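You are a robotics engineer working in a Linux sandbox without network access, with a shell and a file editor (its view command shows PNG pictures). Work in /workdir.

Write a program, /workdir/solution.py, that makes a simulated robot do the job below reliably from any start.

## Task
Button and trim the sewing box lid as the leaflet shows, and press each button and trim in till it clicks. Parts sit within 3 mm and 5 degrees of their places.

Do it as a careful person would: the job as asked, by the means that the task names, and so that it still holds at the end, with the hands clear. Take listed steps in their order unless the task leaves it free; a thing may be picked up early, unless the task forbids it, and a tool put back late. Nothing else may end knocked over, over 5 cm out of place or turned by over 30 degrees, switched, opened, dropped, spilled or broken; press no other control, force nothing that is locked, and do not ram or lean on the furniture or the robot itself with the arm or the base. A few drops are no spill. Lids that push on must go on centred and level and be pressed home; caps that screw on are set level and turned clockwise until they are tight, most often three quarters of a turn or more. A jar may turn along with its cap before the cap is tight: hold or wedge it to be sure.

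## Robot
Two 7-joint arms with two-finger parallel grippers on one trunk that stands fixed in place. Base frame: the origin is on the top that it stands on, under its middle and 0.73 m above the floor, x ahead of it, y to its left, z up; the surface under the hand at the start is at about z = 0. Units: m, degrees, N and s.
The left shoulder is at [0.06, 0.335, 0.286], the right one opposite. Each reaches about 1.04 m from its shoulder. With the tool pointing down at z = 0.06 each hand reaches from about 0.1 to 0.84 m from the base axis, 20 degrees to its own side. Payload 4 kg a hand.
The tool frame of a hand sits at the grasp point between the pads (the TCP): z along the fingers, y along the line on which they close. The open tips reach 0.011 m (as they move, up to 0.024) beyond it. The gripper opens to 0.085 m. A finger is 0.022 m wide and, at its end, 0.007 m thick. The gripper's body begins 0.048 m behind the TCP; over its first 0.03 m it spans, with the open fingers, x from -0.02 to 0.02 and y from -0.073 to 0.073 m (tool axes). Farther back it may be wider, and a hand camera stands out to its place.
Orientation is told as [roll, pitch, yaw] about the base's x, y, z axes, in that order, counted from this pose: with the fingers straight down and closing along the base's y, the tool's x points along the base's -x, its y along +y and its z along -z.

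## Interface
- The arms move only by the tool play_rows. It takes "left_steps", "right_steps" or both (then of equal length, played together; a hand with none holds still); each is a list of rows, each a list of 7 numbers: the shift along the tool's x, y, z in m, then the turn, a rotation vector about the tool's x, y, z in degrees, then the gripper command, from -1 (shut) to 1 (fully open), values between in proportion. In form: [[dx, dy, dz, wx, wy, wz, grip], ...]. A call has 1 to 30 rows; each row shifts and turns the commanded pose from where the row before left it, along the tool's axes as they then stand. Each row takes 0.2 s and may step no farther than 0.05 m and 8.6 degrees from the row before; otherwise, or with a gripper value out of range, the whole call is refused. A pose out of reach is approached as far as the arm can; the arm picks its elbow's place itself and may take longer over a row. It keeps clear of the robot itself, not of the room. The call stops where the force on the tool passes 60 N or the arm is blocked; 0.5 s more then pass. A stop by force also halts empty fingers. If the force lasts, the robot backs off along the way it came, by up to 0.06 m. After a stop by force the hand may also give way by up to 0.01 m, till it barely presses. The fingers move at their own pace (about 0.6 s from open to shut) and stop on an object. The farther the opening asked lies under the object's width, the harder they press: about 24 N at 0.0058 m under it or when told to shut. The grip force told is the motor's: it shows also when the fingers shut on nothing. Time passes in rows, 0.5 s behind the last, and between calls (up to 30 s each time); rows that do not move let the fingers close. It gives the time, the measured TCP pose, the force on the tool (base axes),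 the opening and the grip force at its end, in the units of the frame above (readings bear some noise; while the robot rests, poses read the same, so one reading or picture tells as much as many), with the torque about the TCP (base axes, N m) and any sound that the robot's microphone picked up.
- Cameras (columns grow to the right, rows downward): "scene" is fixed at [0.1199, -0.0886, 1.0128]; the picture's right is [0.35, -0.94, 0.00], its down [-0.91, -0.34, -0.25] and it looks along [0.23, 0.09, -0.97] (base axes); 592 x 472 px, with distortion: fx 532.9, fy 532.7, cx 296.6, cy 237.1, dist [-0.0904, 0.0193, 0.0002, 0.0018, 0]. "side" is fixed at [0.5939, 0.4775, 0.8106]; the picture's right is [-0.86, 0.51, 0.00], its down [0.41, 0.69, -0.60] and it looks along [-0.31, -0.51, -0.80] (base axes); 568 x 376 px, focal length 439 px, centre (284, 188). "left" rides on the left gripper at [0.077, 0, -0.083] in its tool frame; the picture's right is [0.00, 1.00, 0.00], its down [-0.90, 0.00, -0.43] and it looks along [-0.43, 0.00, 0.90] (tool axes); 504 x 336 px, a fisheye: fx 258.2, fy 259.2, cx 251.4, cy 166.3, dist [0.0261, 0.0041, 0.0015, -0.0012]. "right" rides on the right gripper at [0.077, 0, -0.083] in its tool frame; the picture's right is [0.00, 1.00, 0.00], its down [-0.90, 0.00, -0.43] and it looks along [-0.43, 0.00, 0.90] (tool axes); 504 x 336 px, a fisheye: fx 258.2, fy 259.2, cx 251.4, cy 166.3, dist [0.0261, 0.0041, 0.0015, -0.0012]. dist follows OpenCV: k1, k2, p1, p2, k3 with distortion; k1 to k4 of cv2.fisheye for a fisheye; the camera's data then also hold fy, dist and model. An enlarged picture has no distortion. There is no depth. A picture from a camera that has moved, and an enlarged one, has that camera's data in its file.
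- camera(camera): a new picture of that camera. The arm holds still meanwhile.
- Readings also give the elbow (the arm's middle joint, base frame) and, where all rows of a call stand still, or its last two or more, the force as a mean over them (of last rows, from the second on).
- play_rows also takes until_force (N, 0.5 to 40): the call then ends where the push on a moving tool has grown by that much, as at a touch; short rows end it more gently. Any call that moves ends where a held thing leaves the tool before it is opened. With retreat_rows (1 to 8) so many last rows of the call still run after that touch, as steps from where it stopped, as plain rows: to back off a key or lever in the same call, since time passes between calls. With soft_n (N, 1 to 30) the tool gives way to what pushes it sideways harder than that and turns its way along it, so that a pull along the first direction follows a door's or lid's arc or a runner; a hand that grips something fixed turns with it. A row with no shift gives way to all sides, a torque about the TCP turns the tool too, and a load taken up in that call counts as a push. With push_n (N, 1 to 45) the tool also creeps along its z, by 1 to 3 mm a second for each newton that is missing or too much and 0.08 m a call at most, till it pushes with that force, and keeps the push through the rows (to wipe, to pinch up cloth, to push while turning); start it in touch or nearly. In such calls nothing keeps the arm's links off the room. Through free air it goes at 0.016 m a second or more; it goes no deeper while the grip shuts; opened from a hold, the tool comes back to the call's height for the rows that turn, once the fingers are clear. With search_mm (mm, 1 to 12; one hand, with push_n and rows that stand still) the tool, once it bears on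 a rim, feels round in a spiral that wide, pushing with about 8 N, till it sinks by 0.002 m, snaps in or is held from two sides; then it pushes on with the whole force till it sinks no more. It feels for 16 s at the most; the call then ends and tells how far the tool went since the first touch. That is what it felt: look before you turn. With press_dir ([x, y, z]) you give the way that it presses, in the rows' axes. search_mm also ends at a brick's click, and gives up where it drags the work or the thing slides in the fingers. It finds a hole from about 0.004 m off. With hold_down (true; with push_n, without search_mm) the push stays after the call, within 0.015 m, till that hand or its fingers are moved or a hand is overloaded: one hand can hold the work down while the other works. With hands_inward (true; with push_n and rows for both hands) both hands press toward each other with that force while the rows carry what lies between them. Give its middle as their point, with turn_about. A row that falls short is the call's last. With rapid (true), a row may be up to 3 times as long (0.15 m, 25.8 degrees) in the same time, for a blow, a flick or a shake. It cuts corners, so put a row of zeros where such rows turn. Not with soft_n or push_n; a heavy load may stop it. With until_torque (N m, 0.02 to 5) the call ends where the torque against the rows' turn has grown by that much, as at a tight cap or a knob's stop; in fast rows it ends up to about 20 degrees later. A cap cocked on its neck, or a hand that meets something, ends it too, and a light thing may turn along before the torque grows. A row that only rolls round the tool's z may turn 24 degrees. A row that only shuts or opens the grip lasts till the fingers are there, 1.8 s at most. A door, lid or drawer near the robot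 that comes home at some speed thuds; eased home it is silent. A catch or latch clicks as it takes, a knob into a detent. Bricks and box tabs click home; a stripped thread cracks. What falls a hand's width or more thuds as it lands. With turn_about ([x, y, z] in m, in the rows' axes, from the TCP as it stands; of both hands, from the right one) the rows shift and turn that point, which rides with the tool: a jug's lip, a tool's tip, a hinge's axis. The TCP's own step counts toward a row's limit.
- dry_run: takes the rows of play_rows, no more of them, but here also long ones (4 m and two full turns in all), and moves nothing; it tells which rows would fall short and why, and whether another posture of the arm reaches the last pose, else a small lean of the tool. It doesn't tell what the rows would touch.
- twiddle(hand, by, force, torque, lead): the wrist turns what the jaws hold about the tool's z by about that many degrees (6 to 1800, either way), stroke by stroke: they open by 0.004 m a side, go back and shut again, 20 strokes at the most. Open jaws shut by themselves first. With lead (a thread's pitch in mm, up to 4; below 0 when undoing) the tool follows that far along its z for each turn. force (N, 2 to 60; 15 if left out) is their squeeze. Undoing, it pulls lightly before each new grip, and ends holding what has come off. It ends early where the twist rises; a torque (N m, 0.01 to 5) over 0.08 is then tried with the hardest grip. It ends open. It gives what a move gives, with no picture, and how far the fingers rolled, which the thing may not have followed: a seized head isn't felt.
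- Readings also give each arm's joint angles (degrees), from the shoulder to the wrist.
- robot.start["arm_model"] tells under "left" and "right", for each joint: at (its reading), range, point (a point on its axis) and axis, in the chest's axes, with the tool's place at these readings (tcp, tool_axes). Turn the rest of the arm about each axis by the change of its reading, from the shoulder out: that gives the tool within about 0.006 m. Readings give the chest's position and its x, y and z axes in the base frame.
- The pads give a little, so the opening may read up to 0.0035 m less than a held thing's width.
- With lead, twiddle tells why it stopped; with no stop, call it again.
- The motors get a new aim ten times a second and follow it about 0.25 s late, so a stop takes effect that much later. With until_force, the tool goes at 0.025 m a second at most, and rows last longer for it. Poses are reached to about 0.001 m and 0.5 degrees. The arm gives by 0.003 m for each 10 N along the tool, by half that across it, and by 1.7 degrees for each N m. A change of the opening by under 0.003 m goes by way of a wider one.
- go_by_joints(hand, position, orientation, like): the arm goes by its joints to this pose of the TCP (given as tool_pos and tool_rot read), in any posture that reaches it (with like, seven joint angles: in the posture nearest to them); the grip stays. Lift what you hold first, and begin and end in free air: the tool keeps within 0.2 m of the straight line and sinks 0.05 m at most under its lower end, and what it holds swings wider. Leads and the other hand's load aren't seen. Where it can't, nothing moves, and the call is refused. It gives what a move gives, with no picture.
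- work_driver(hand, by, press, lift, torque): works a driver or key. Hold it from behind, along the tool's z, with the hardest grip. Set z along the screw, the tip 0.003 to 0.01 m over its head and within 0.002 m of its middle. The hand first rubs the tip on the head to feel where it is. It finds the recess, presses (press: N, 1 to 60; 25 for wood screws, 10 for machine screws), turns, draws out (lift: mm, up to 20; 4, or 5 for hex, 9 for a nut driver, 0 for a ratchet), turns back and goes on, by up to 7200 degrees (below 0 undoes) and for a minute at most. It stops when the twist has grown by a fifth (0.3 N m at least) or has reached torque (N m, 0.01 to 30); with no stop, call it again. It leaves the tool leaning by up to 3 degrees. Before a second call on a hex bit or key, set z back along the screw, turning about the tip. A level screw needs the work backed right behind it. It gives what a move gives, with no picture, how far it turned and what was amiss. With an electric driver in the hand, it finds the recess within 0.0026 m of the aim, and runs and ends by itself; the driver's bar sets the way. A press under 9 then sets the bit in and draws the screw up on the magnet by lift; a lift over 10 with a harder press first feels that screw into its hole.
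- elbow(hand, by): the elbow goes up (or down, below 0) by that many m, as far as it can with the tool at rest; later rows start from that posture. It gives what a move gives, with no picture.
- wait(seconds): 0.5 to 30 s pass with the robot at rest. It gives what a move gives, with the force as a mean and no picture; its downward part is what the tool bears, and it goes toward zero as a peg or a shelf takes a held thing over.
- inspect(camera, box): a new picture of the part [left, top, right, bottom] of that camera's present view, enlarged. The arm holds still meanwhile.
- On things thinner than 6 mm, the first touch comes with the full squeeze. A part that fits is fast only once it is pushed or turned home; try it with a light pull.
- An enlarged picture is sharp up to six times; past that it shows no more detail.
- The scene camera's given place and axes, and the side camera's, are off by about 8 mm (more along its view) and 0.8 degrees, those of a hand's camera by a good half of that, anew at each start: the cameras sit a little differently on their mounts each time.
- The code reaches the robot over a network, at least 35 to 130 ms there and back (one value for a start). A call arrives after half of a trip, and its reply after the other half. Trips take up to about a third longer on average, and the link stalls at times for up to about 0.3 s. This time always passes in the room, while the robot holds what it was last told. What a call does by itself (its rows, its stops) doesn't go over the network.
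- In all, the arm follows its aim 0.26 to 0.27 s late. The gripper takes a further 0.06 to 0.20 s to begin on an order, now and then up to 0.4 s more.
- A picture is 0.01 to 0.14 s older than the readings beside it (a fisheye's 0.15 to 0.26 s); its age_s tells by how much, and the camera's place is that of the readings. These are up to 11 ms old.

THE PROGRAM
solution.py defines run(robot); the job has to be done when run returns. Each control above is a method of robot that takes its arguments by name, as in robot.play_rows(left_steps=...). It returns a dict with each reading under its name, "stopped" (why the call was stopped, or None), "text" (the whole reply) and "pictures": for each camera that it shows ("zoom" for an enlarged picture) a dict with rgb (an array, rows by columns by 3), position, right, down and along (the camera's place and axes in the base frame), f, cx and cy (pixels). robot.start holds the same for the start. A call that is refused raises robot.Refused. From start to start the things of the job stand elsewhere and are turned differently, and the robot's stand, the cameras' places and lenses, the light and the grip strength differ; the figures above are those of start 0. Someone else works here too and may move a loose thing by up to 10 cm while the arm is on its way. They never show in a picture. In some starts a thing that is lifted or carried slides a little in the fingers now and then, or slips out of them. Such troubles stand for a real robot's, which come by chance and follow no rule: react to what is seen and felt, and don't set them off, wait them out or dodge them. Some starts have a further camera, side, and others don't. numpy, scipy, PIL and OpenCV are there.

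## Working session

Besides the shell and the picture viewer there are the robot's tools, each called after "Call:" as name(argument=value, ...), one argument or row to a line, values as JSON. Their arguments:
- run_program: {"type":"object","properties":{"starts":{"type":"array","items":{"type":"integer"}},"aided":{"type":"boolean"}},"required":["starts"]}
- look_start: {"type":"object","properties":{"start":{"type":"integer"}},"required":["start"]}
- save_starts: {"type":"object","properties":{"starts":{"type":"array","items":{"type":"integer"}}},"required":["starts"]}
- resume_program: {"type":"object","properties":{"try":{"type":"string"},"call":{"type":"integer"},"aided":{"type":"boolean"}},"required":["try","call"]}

Start 0 reads:
time_s: 0.0
left_tool_pos: [0.4358, 0.1466, 0.3016]
left_tool_rot: [0.0, 0.0, 0.0]
left_ft_force: [0.0, -0.1, -0.2]
left_torque: [0.01, 0.02, -0.02]
left_gripper_width: 0.0853
left_finger_force: 0.1
left_joint angles: [-1.0, 19.7, -37.5, 88.0, 12.2, 76.5, 142.2]
left_elbow: [0.2001, 0.3401, 0.6841]
right_tool_pos: [0.4581, -0.2928, 0.2737]
right_tool_rot: [0.0, -0.1, 0.0]
right_ft_force: [-0.6, 0.7, 0.6]
right_torque: [-0.02, 0.01, 0.03]
right_gripper_width: 0.0854
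right_finger_force: 0.0
right_joint angles: [-43.8, 40.5, -86.6, 94.5, 40.7, 84.3, 133.4]
right_elbow: [0.2467, -0.5255, 0.6116]
chest position: [-0.0001, 0.0, 0.2857]
chest axes: [[1.0, 0.0004, 0.0], [-0.0004, 1.0, 0.0], [0.0, 0.0, 1.0]]
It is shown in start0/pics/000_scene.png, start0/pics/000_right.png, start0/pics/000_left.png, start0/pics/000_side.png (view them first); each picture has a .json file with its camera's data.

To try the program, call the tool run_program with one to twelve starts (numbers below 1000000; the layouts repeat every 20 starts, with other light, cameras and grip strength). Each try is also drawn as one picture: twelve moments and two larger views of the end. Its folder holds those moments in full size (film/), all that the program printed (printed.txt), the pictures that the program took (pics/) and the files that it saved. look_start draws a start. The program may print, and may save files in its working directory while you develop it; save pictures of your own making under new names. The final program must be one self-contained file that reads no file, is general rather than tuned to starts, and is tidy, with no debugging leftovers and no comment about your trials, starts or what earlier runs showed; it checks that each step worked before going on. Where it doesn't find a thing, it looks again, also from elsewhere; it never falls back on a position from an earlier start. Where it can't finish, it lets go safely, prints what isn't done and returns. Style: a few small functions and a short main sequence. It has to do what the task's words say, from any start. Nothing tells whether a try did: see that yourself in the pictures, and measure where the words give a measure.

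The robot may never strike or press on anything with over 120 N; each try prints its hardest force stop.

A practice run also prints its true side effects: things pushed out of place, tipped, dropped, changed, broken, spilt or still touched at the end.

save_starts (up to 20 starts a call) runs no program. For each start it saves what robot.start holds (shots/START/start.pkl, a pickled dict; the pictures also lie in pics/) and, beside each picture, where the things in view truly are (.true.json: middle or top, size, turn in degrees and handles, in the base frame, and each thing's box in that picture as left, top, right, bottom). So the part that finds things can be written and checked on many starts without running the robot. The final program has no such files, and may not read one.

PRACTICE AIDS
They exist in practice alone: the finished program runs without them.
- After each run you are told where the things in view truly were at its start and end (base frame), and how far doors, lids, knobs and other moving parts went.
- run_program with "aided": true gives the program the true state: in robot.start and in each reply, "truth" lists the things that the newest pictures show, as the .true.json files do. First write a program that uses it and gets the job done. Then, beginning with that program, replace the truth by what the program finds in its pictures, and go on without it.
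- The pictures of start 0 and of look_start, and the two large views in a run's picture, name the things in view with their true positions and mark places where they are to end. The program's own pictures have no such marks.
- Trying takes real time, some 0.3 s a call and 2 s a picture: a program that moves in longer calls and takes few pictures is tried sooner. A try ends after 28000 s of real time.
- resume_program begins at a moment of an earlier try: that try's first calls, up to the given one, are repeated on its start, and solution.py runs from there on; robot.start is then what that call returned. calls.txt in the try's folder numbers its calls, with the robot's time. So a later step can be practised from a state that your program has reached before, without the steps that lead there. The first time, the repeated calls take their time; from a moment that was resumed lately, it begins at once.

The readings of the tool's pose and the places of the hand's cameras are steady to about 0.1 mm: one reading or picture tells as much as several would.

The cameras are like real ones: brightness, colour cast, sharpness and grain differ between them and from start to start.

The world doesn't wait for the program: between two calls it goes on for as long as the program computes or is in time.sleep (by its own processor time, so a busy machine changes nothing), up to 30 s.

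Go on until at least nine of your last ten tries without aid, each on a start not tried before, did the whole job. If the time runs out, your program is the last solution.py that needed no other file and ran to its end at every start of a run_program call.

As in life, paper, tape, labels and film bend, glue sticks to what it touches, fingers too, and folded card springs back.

```bash
cd /workdir && ls -laR . | head -50 && cat start0/pics/*.json
```

```text
.:
total 16
drwxr-xr-x  4 agent agent 4096 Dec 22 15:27 .
drwxr-xr-x 22 root  root  4096 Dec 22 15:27 ..
drwxr-xr-x  2 agent agent 4096 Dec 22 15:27 pics
drwxr-xr-x  3 agent agent 4096 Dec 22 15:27 start0

./pics:
total 8
drwxr-xr-x 2 agent agent 4096 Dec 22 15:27 .
drwxr-xr-x 4 agent agent 4096 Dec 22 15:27 ..

./start0:
total 12
drwxr-xr-x 3 agent agent 4096 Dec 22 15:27 .
drwxr-xr-x 4 agent agent 4096 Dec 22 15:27 ..
drwxr-xr-x 2 agent agent 4096 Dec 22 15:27 pics

./start0/pics:
total 1328
drwxr-xr-x 2 agent agent   4096 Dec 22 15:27 .
drwxr-xr-x 3 agent agent   4096 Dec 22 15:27 ..
-rw-r--r-- 1 agent agent    271 Jan  1  1970 000_left.json
-rw-r--r-- 1 agent agent 260125 Jan  1  1970 000_left.png
-rw-r--r-- 1 agent agent    272 Jan  1  1970 000_right.json
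-rw-r--r-- 1 agent agent 268550 Jan  1  1970 000_right.png
-rw-r--r-- 1 agent agent    276 Jan  1  1970 000_scene.json
-rw-r--r-- 1 agent agent 444048 Jan  1  1970 000_scene.png
-rw-r--r-- 1 agent agent    198 Jan  1  1970 000_side.json
-rw-r--r-- 1 agent agent 355801 Jan  1  1970 000_side.png
{"position": [0.3594, 0.1469, 0.3848], "right": [-0.0028, 1.0, 0.0021], "down": [0.9031, 0.0017, 0.4294], "along": [0.4294, 0.0031, -0.9031], "f": 258.2, "cx": 251.4, "cy": 166.3, "fy": 259.2, "dist": [0.0261, 0.0041, 0.0015, -0.0012], "model": "fisheye", "age_s": 0.164}{"position": [0.3815, -0.2926, 0.3556], "right": [-0.0021, 1.0, 0.0022], "down": [0.9026, 0.0009, 0.4305], "along": [0.4305, 0.0029, -0.9026], "f": 258.2, "cx": 251.4, "cy": 166.3, "fy": 259.2, "dist": [0.0261, 0.0041, 0.0015, -0.0012], "model": "fisheye", "age_s": 0.232}{"position": [0.1199, -0.0886, 1.0128], "right": [0.3459, -0.9383, 0.0], "down": [-0.9089, -0.335, -0.2484], "along": [0.2331, 0.0859, -0.9687], "f": 532.9, "cx": 296.6, "cy": 237.1, "fy": 532.7, "dist": [-0.0904, 0.0193, 0.0002, 0.0018, 0], "model": "radial", "age_s": 0.048}{"position": [0.5939, 0.4775, 0.8106], "right": [-0.8577, 0.5141, 0.0], "down": [0.4118, 0.6869, -0.5988], "along": [-0.3079, -0.5136, -0.8009], "f": 439.4, "cx": 284.0, "cy": 188.0, "age_s": 0.096}
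```

View /workdir/start0/pics/000_scene.png

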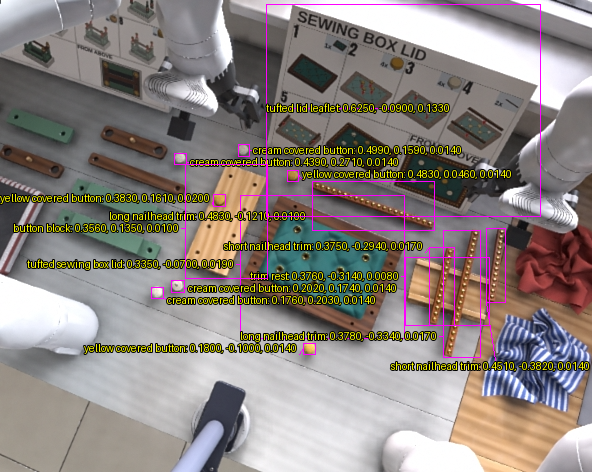

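View /workdir/start0/pics/000_right.png

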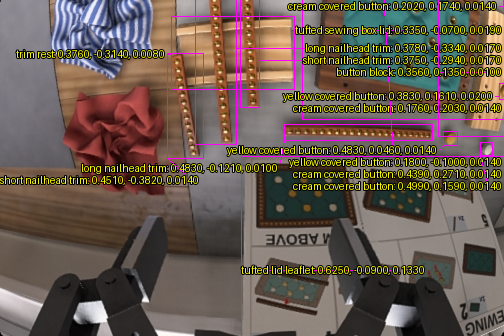

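View /workdir/start0/pics/000_left.png

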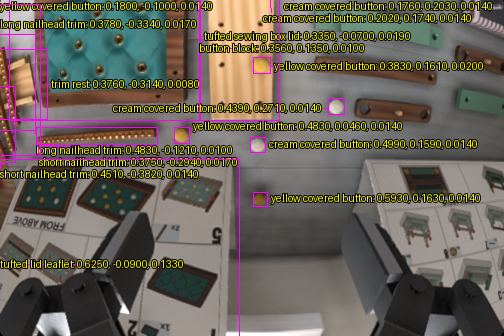

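View /workdir/start0/pics/000_side.png

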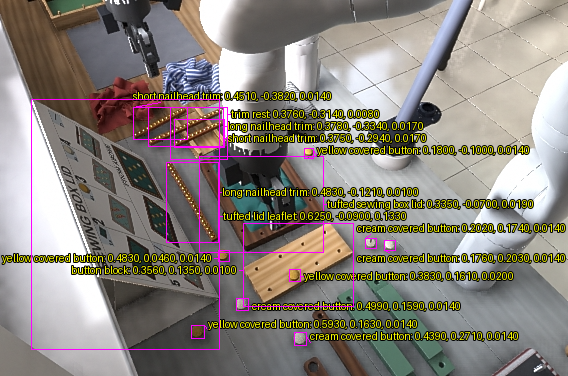

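Call:
save_starts(
  starts=[0,1,2,3,4,5,6,7,8,9,10,11,12,13,14,15,16,17,18,19],
)

```text
shots/0: start.pkl, pics/000_scene.true.json, pics/000_right.true.json, pics/000_left.true.json, pics/000_side.true.json
shots/1: start.pkl, pics/000_scene.true.json, pics/000_right.true.json, pics/000_left.true.json, pics/000_side.true.json
shots/2: start.pkl, pics/000_scene.true.json, pics/000_right.true.json, pics/000_left.true.json, pics/000_side.true.json
shots/3: start.pkl, pics/000_scene.true.json, pics/000_right.true.json, pics/000_left.true.json, pics/000_side.true.json
shots/4: start.pkl, pics/000_scene.true.json, pics/000_right.true.json, pics/000_left.true.json, pics/000_side.true.json
shots/5: start.pkl, pics/000_scene.true.json, pics/000_right.true.json, pics/000_left.true.json, pics/000_side.true.json
shots/6: start.pkl, pics/000_scene.true.json, pics/000_right.true.json, pics/000_left.true.json, pics/000_side.true.json
shots/7: start.pkl, pics/000_scene.true.json, pics/000_right.true.json, pics/000_left.true.json, pics/000_side.true.json
shots/8: start.pkl, pics/000_scene.true.json, pics/000_right.true.json, pics/000_left.true.json, pics/000_side.true.json
shots/9: start.pkl, pics/000_scene.true.json, pics/000_right.true.json, pics/000_left.true.json, pics/000_side.true.json
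shots/10: start.pkl, pics/000_scene.true.json, pics/000_right.true.json, pics/000_left.true.json, pics/000_side.true.json
shots/11: start.pkl, pics/000_scene.true.json, pics/000_right.true.json, pics/000_left.true.json, pics/000_side.true.json
shots/12: start.pkl, pics/000_scene.true.json, pics/000_right.true.json, pics/000_left.true.json, pics/000_side.true.json
shots/13: start.pkl, pics/000_scene.true.json, pics/000_right.true.json, pics/000_left.true.json, pics/000_side.true.json
shots/14: start.pkl, pics/000_scene.true.json, pics/000_right.true.json, pics/000_left.true.json, pics/000_side.true.json
shots/15: start.pkl, pics/000_scene.true.json, pics/000_right.true.json, pics/000_left.true.json, pics/000_side.true.json
shots/16: start.pkl, pics/000_scene.true.json, pics/000_right.true.json, pics/000_left.true.json, pics/000_side.true.json
shots/17: start.pkl, pics/000_scene.true.json, pics/000_right.true.json, pics/000_left.true.json, pics/000_side.true.json
shots/18: start.pkl, pics/000_scene.true.json, pics/000_right.true.json, pics/000_left.true.json, pics/000_side.true.json
shots/19: start.pkl, pics/000_scene.true.json, pics/000_right.true.json, pics/000_left.true.json, pics/000_side.true.json
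```

```bash
cd /workdir && ls shots/0 shots/0/pics; cat shots/0/pics/000_scene.true.json; echo; python3 -c "
import pickle
d=pickle.load(open('shots/0/start.pkl','rb'))
for k,v in d.items():
    if k!='pictures': print(k, v)
for k,v in d['pictures'].items():
    print(k,{a:(b if a!='rgb' else b.shape) for a,b in v.items()})
"; nproc; free -g; python3 -c "import cv2, scipy, numpy; print(cv2.__version__, scipy.__version__, numpy.__version__)"; pip list 2>/dev/null
```

```text
shots/0:
pics
start.pkl

shots/0/pics:
000_left.json
000_left.png
000_left.true.json
000_right.json
000_right.png
000_right.true.json
000_scene.json
000_scene.png
000_scene.true.json
000_side.json
000_side.png
000_side.true.json
{"time_s": 0.0, "things": [{"name": "tufted sewing box lid", "centre": [0.335, -0.07, 0.019], "size": [0.26, 0.19, 0.037], "yaw": 87.0, "tilt": 0, "foot_top_z": [0.0, 0.037], "box": [240, 195, 404, 338]}, {"name": "cream covered button", "centre": [0.176, 0.203, 0.014], "size": [0.022, 0.022, 0.027], "yaw": -100.0, "tilt": 0, "foot_top_z": [0.0, 0.027], "box": [151, 287, 163, 298]}, {"name": "yellow covered button", "centre": [0.18, -0.1, 0.014], "size": [0.022, 0.022, 0.027], "yaw": -174.0, "tilt": 0, "foot_top_z": [0.0, 0.027], "box": [303, 343, 315, 354]}, {"name": "cream covered button", "centre": [0.439, 0.271, 0.014], "size": [0.022, 0.022, 0.027], "yaw": -32.0, "tilt": 0, "foot_top_z": [0.0, 0.027], "box": [174, 153, 186, 164]}, {"name": "cream covered button", "centre": [0.202, 0.174, 0.014], "size": [0.022, 0.022, 0.027], "yaw": 15.0, "tilt": 180, "foot_top_z": [0.0, 0.027], "box": [171, 280, 184, 292]}, {"name": "yellow covered button", "centre": [0.593, 0.163, 0.014], "size": [0.022, 0.022, 0.027], "yaw": -102.0, "tilt": 0, "foot_top_z": [0.0, 0.027]}, {"name": "cream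 covered button", "centre": [0.499, 0.159, 0.014], "size": [0.022, 0.022, 0.027], "yaw": -20.0, "tilt": 0, "foot_top_z": [0.0, 0.027], "box": [238, 144, 249, 156]}, {"name": "yellow covered button", "centre": [0.483, 0.046, 0.014], "size": [0.022, 0.022, 0.027], "yaw": 143.0, "tilt": 0, "foot_top_z": [0.0, 0.027], "box": [287, 170, 298, 181]}, {"name": "yellow covered button", "centre": [0.383, 0.161, 0.02], "size": [0.022, 0.022, 0.027], "yaw": -90.0, "tilt": 0, "foot_top_z": [0.006, 0.033], "box": [213, 194, 225, 206]}, {"name": "long nailhead trim", "centre": [0.483, -0.121, 0.01], "size": [0.248, 0.014, 0.019], "yaw": -89.0, "tilt": 0, "foot_top_z": [0.0, 0.019], "box": [312, 181, 434, 230]}, {"name": "long nailhead trim", "centre": [0.378, -0.334, 0.017], "size": [0.248, 0.014, 0.019], "yaw": 4.0, "tilt": 0, "foot_top_z": [0.007, 0.026], "box": [443, 230, 480, 357]}, {"name": "short nailhead trim", "centre": [0.375, -0.294, 0.017], "size": [0.014, 0.149, 0.019], "yaw": -86.0, "tilt": 0, "foot_top_z": [0.007, 0.026], "box": [429, 247, 454, 325]}, {"name": "short nailhead trim", "centre": [0.451, -0.382, 0.014], "size": [0.014, 0.149, 0.019], "yaw": 95.0, "tilt": 5, "foot_top_z": [-0.002, 0.03], "box": [486, 228, 505, 302]}, {"name": "trim rest", "centre": [0.376, -0.314, 0.008], "size": [0.15, 0.09, 0.016], "yaw": -86.0, "tilt": 0, "foot_top_z": [0.0, 0.016], "box": [405, 257, 489, 325]}, {"name": "button block", "centre": [0.356, 0.135, 0.01], "size": [0.086, 0.21, 0.02], "yaw": -90.0, "tilt": 0, "foot_top_z": [0.0, 0.02], "box": [185, 164, 267, 278]}, {"name": "tufted lid leaflet", "centre": [0.625, -0.09, 0.133], "size": [0.42, 0.193, 0.265], "yaw": -90.0, "tilt": 0, "foot_top_z": [0.0, 0.265], "box": [266, 4, 540, 216]}]}
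stopped None
text time_s: 0.0
left_tool_pos: [0.4358, 0.1466, 0.3016]
left_tool_rot: [0.0, 0.0, 0.0]
left_ft_force: [0.0, -0.1, -0.2]
left_torque: [0.01, 0.02, -0.02]
left_gripper_width: 0.0853
left_finger_force: 0.1
left_joint angles: [-1.0, 19.7, -37.5, 88.0, 12.2, 76.5, 142.2]
left_elbow: [0.2001, 0.3401, 0.6841]
right_tool_pos: [0.4581, -0.2928, 0.2737]
right_tool_rot: [0.0, -0.1, 0.0]
right_ft_force: [-0.6, 0.7, 0.6]
right_torque: [-0.02, 0.01, 0.03]
right_gripper_width: 0.0854
right_finger_force: 0.0
right_joint angles: [-43.8, 40.5, -86.6, 94.5, 40.7, 84.3, 133.4]
right_elbow: [0.2467, -0.5255, 0.6116]
chest position: [-0.0001, 0.0, 0.2857]
chest axes: [[1.0, 0.0004, 0.0], [-0.0004, 1.0, 0.0], [0.0, 0.0, 1.0]]
time_s 0.0
left_tool_pos [0.4358, 0.1466, 0.3016]
left_tool_rot [0.0, 0.0, 0.0]
left_ft_force [0.0, -0.1, -0.2]
left_torque [0.01, 0.02, -0.02]
left_gripper_width 0.0853
left_finger_force 0.1
left_joint angles [-1.0, 19.7, -37.5, 88.0, 12.2, 76.5, 142.2]
left_elbow [0.2001, 0.3401, 0.6841]
right_tool_pos [0.4581, -0.2928, 0.2737]
right_tool_rot [0.0, -0.1, 0.0]
right_ft_force [-0.6, 0.7, 0.6]
right_torque [-0.02, 0.01, 0.03]
right_gripper_width 0.0854
right_finger_force 0.0
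right_joint angles [-43.8, 40.5, -86.6, 94.5, 40.7, 84.3, 133.4]
right_elbow [0.2467, -0.5255, 0.6116]
chest position [-0.0001, 0.0, 0.2857]
chest axes [[1.0, 0.0004, 0.0], [-0.0004, 1.0, 0.0], [0.0, 0.0, 1.0]]
arm_model {'left': {'at': [-0.98, 19.69, -37.51, 87.96, 12.18, 76.5, 142.22], 'range': [[-175.0, 175.0], [-126.0, 126.0], [-175.0, 175.0], [2.0, 145.0], [-175.0, 175.0], [-117.0, 117.0], [-175.0, 175.0]], 'point': [[0.06, 0.33, -0.1283], [0.0599, 0.3354, 0.0], [0.1307, 0.343, 0.1981], [0.198, 0.3391, 0.3975], [0.3546, 0.2098, 0.3502], [0.4359, 0.1466, 0.3254], [0.4358, 0.1465, 0.158]], 'axis': [[0.0, 0.0, -1.0], [-0.0172, 0.9999, 0.0], [0.3368, 0.0058, 0.9416], [0.5596, 0.803, -0.2051], [0.7688, -0.5954, -0.2335], [0.6123, 0.7906, 0.0], [-0.0001, 0.0001, -1.0]], 'slides': [False, False, False, False, False, False, False], 'tcp': [0.4358, 0.1465, 0.0159], 'tool_axes': [[-1.0, -0.0004, 0.0001], [-0.0004, 1.0, 0.0001], [-0.0001, 0.0001, -1.0]]}, 'right': {'at': [-43.77, 40.5, -86.55, 94.49, 40.68, 84.3, 133.44], 'range': [[-175.0, 175.0], [-126.0, 126.0], [-175.0, 175.0], [2.0, 145.0], [-175.0, 175.0], [-117.0, 117.0], [-175.0, 175.0]], 'point': [[0.06, -0.33, -0.1283], [0.0563, -0.3339, 0.0], [0.1505, -0.433, 0.16], [0.246, -0.5239, 0.3241], [0.3854, -0.3697, 0.3077], [0.4578, -0.2931, 0.2973], [0.4579, -0.2929, 0.1299]], 'axis': [[0.0, 0.0, 1.0], [0.6917, 0.7222, 0.0], [-0.469, 0.4492, -0.7604], [-0.5066, 0.5685, 0.6483], [-0.6846, -0.7223, 0.0984], [-0.7258, 0.6879, -0.0005], [-0.0009, -0.0003, 1.0]], 'slides': [False, False, False, False, False, False, False], 'tcp': [0.458, -0.2929, -0.0122], 'tool_axes': [[-1.0, 0.0003, -0.0009], [0.0003, 1.0, 0.0003], [0.0009, 0.0003, -1.0]]}}
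scene {'position': array([ 0.1199, -0.0886,  1.0128]), 'right': array([ 0.3459, -0.9383,  0.    ]), 'down': array([-0.9089, -0.335 , -0.2484]), 'along': array([ 0.2331,  0.0859, -0.9687]), 'f': 532.9, 'cx': 296.6, 'cy': 237.1, 'fy': 532.7, 'dist': array([-0.0904,  0.0193,  0.0002,  0.0018,  0.    ]), 'model': 'radial', 'age_s': 0.048, 'rgb': (472, 592, 3)}
right {'position': array([ 0.3815, -0.2926,  0.3556]), 'right': array([-0.0021,  1.    ,  0.0022]), 'down': array([9.026e-01, 9.000e-04, 4.305e-01]), 'along': array([ 0.4305,  0.0029, -0.9026]), 'f': 258.2, 'cx': 251.4, 'cy': 166.3, 'fy': 259.2, 'dist': array([ 0.0261,  0.0041,  0.0015, -0.0012]), 'model': 'fisheye', 'age_s': 0.232, 'rgb': (336, 504, 3)}
left {'position': array([0.3594, 0.1469, 0.3848]), 'right': array([-0.0028,  1.    ,  0.0021]), 'down': array([0.9031, 0.0017, 0.4294]), 'along': array([ 0.4294,  0.0031, -0.9031]), 'f': 258.2, 'cx': 251.4, 'cy': 166.3, 'fy': 259.2, 'dist': array([ 0.0261,  0.0041,  0.0015, -0.0012]), 'model': 'fisheye', 'age_s': 0.164, 'rgb': (336, 504, 3)}
side {'position': array([0.5939, 0.4775, 0.8106]), 'right': array([-0.8577,  0.5141,  0.    ]), 'down': array([ 0.4118,  0.6869, -0.5988]), 'along': array([-0.3079, -0.5136, -0.8009]), 'f': 439.4, 'cx': 284.0, 'cy': 188.0, 'age_s': 0.096, 'rgb': (376, 568, 3)}
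2
               total        used        free      shared  buff/cache   available
Mem:               3           0           3           0           0           3
Swap:              0           0           0
4.12.0 1.16.1 2.3.5
```

```bash
cd /workdir && mkdir -p dev && cat > dev/montage.py <<'E'
import pickle, numpy as np, cv2, json, glob
for b in range(0,20,4):
    ims=[]
    for s in range(b,b+4):
        d=pickle.load(open(f'shots/{s}/start.pkl','rb'))
        im=d['pictures']['scene']['rgb'][...,::-1].copy()
        im=cv2.resize(im,(888,708),interpolation=cv2.INTER_CUBIC)
        cv2.putText(im,str(s),(10,30),0,1,(0,0,255),2)
        ims.append(im)
    cv2.imwrite(f'dev/m{b}.png',np.vstack([np.hstack(ims[:2]),np.hstack(ims[2:])]))
for s in range(20):
    d=pickle.load(open(f'shots/{s}/start.pkl','rb'))
    print(s, {k:(v['rgb'].shape,v['f'],v.get('model')) for k,v in d['pictures'].items()}, d['pictures']['scene']['position'], d['chest position'], d['left_tool_pos'], d['right_tool_pos'])
E
python3 dev/montage.py
```

```text
0 {'scene': ((472, 592, 3), 532.9, 'radial'), 'right': ((336, 504, 3), 258.2, 'fisheye'), 'left': ((336, 504, 3), 258.2, 'fisheye'), 'side': ((376, 568, 3), 439.4, None)} [ 0.1199 -0.0886  1.0128] [-0.0001, 0.0, 0.2857] [0.4358, 0.1466, 0.3016] [0.4581, -0.2928, 0.2737]
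1 {'scene': ((472, 592, 3), 583.5, 'radial'), 'right': ((336, 504, 3), 258.2, 'fisheye'), 'left': ((336, 504, 3), 258.2, 'fisheye'), 'side': ((376, 568, 3), 514.2, None)} [ 0.4285 -0.1446  1.4175] [0.0001, 0.0, 0.2857] [0.3762, -0.0117, 0.2498] [0.3925, -0.5118, 0.3485]
2 {'scene': ((472, 592, 3), 407.0, 'radial'), 'right': ((336, 504, 3), 258.2, 'fisheye'), 'left': ((336, 504, 3), 258.2, 'fisheye'), 'side': ((376, 568, 3), 508.3, None)} [ 0.0663 -0.0838  1.013 ] [0.0, -0.0, 0.2858] [0.3762, -0.005, 0.2557] [0.4102, -0.51, 0.2914]
3 {'scene': ((472, 592, 3), 583.5, 'radial'), 'right': ((336, 504, 3), 258.2, 'fisheye'), 'left': ((336, 504, 3), 258.2, 'fisheye'), 'side': ((376, 568, 3), 516.5, None)} [0.2297 0.1399 1.3645] [-0.0, -0.0, 0.2859] [0.3718, -0.0573, 0.2485] [0.4704, -0.587, 0.2598]
4 {'scene': ((472, 592, 3), 469.7, 'radial'), 'right': ((336, 504, 3), 258.2, 'fisheye'), 'left': ((336, 504, 3), 258.2, 'fisheye'), 'side': ((376, 568, 3), 445.9, None)} [ 0.021  -0.1526  1.0351] [0.0, 0.0, 0.2859] [0.5433, 0.0138, 0.3357] [0.3718, -0.3962, 0.3186]
5 {'scene': ((472, 592, 3), 437.0, 'radial'), 'right': ((336, 504, 3), 258.2, 'fisheye'), 'left': ((336, 504, 3), 258.2, 'fisheye'), 'side': ((376, 568, 3), 516.5, None)} [ 0.0628 -0.1679  1.0446] [0.0002, 0.0002, 0.2859] [0.5431, -0.0209, 0.3138] [0.4782, -0.5874, 0.278]
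6 {'scene': ((472, 592, 3), 583.5, 'radial'), 'right': ((336, 504, 3), 258.2, 'fisheye'), 'left': ((336, 504, 3), 258.2, 'fisheye'), 'side': ((376, 568, 3), 488.8, None)} [-0.0973 -0.0134  1.3544] [0.0, -0.0002, 0.2855] [0.3759, -0.0154, 0.2697] [0.4705, -0.555, 0.2566]
7 {'scene': ((472, 592, 3), 501.1, 'radial'), 'right': ((336, 504, 3), 258.2, 'fisheye'), 'left': ((336, 504, 3), 258.2, 'fisheye'), 'side': ((376, 568, 3), 360.2, None)} [0.6134 0.5295 0.7051] [0.0001, -0.0001, 0.2857] [0.542, -0.0393, 0.3254] [0.4489, -0.3965, 0.2676]
8 {'scene': ((472, 592, 3), 532.8, 'radial'), 'right': ((336, 504, 3), 258.2, 'fisheye'), 'left': ((336, 504, 3), 258.2, 'fisheye'), 'side': ((376, 568, 3), 509.4, None)} [-0.0754 -0.0719  0.9832] [0.0001, -0.0, 0.2858] [0.3762, -0.0036, 0.2551] [0.5043, -0.4433, 0.2508]
9 {'scene': ((472, 592, 3), 544.8, 'radial'), 'right': ((336, 504, 3), 258.2, 'fisheye'), 'left': ((336, 504, 3), 258.2, 'fisheye'), 'side': ((376, 568, 3), 475.1, None)} [ 0.6179 -0.3199  0.98  ] [0.0001, -0.0002, 0.2857] [0.3719, -0.0573, 0.2823] [0.4516, -0.5753, 0.2516]
10 {'scene': ((472, 592, 3), 483.4, 'radial'), 'right': ((336, 504, 3), 258.2, 'fisheye'), 'left': ((336, 504, 3), 258.2, 'fisheye'), 'side': ((376, 568, 3), 455.8, None)} [ 0.107  -0.1782  1.0709] [0.0, 0.0002, 0.2858] [0.5431, -0.0132, 0.2919] [0.3944, -0.5699, 0.3091]
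11 {'scene': ((472, 592, 3), 452.8, 'radial'), 'right': ((336, 504, 3), 258.2, 'fisheye'), 'left': ((336, 504, 3), 258.2, 'fisheye'), 'side': ((376, 568, 3), 516.5, None)} [ 0.0734 -0.1416  1.0332] [-0.0001, -0.0001, 0.2858] [0.536, -0.0899, 0.2447] [0.3787, -0.4629, 0.3208]
12 {'scene': ((472, 592, 3), 455.4, 'radial'), 'right': ((336, 504, 3), 258.2, 'fisheye'), 'left': ((336, 504, 3), 258.2, 'fisheye'), 'side': ((376, 568, 3), 516.5, None)} [ 0.1052 -0.1061  1.0613] [-0.0002, -0.0001, 0.2858] [0.5427, -0.0238, 0.3113] [0.488, -0.5539, 0.3016]
13 {'scene': ((472, 592, 3), 583.5, 'radial'), 'right': ((336, 504, 3), 258.2, 'fisheye'), 'left': ((336, 504, 3), 258.2, 'fisheye'), 'side': ((376, 568, 3), 452.4, None)} [ 0.1122 -0.0274  1.0615] [-0.0001, -0.0001, 0.2857] [0.5426, 0.0293, 0.2841] [0.4146, -0.3522, 0.273]
14 {'scene': ((472, 592, 3), 492.7, 'radial'), 'right': ((336, 504, 3), 258.2, 'fisheye'), 'left': ((336, 504, 3), 258.2, 'fisheye'), 'side': ((376, 568, 3), 435.4, None)} [-0.0712 -0.1359  1.0444] [0.0, -0.0, 0.286] [0.5431, -0.0197, 0.3067] [0.4128, -0.5591, 0.2727]
15 {'scene': ((472, 592, 3), 536.3, 'radial'), 'right': ((336, 504, 3), 258.2, 'fisheye'), 'left': ((336, 504, 3), 258.2, 'fisheye'), 'side': ((376, 568, 3), 430.4, None)} [0.0979 0.0078 0.9485] [-0.0, -0.0001, 0.2861] [0.4491, 0.0988, 0.2956] [0.3817, -0.2563, 0.3463]
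16 {'scene': ((472, 592, 3), 530.1, 'radial'), 'right': ((336, 504, 3), 258.2, 'fisheye'), 'left': ((336, 504, 3), 258.2, 'fisheye'), 'side': ((376, 568, 3), 414.8, None)} [-0.0504  0.1486  1.0438] [-0.0001, -0.0001, 0.2857] [0.5396, 0.0647, 0.3207] [0.5135, -0.441, 0.2995]
17 {'scene': ((472, 592, 3), 497.1, 'radial'), 'right': ((336, 504, 3), 258.2, 'fisheye'), 'left': ((336, 504, 3), 258.2, 'fisheye'), 'side': ((376, 568, 3), 385.2, None)} [-0.1114 -0.0896  1.0549] [-0.0, 0.0, 0.2859] [0.4509, 0.091, 0.2837] [0.4733, -0.4597, 0.2779]
18 {'scene': ((472, 592, 3), 525.7, 'radial'), 'right': ((336, 504, 3), 258.2, 'fisheye'), 'left': ((336, 504, 3), 258.2, 'fisheye'), 'side': ((376, 568, 3), 436.9, None)} [ 0.0566 -0.0427  0.9871] [0.0001, -0.0, 0.2858] [0.3761, -0.0017, 0.3496] [0.4851, -0.5655, 0.2649]
19 {'scene': ((472, 592, 3), 443.4, 'radial'), 'right': ((336, 504, 3), 258.2, 'fisheye'), 'left': ((336, 504, 3), 258.2, 'fisheye'), 'side': ((376, 568, 3), 439.0, None)} [ 0.1045 -0.1211  1.0592] [0.0001, -0.0001, 0.2859] [0.5415, -0.047, 0.3227] [0.449, -0.5514, 0.3348]
```

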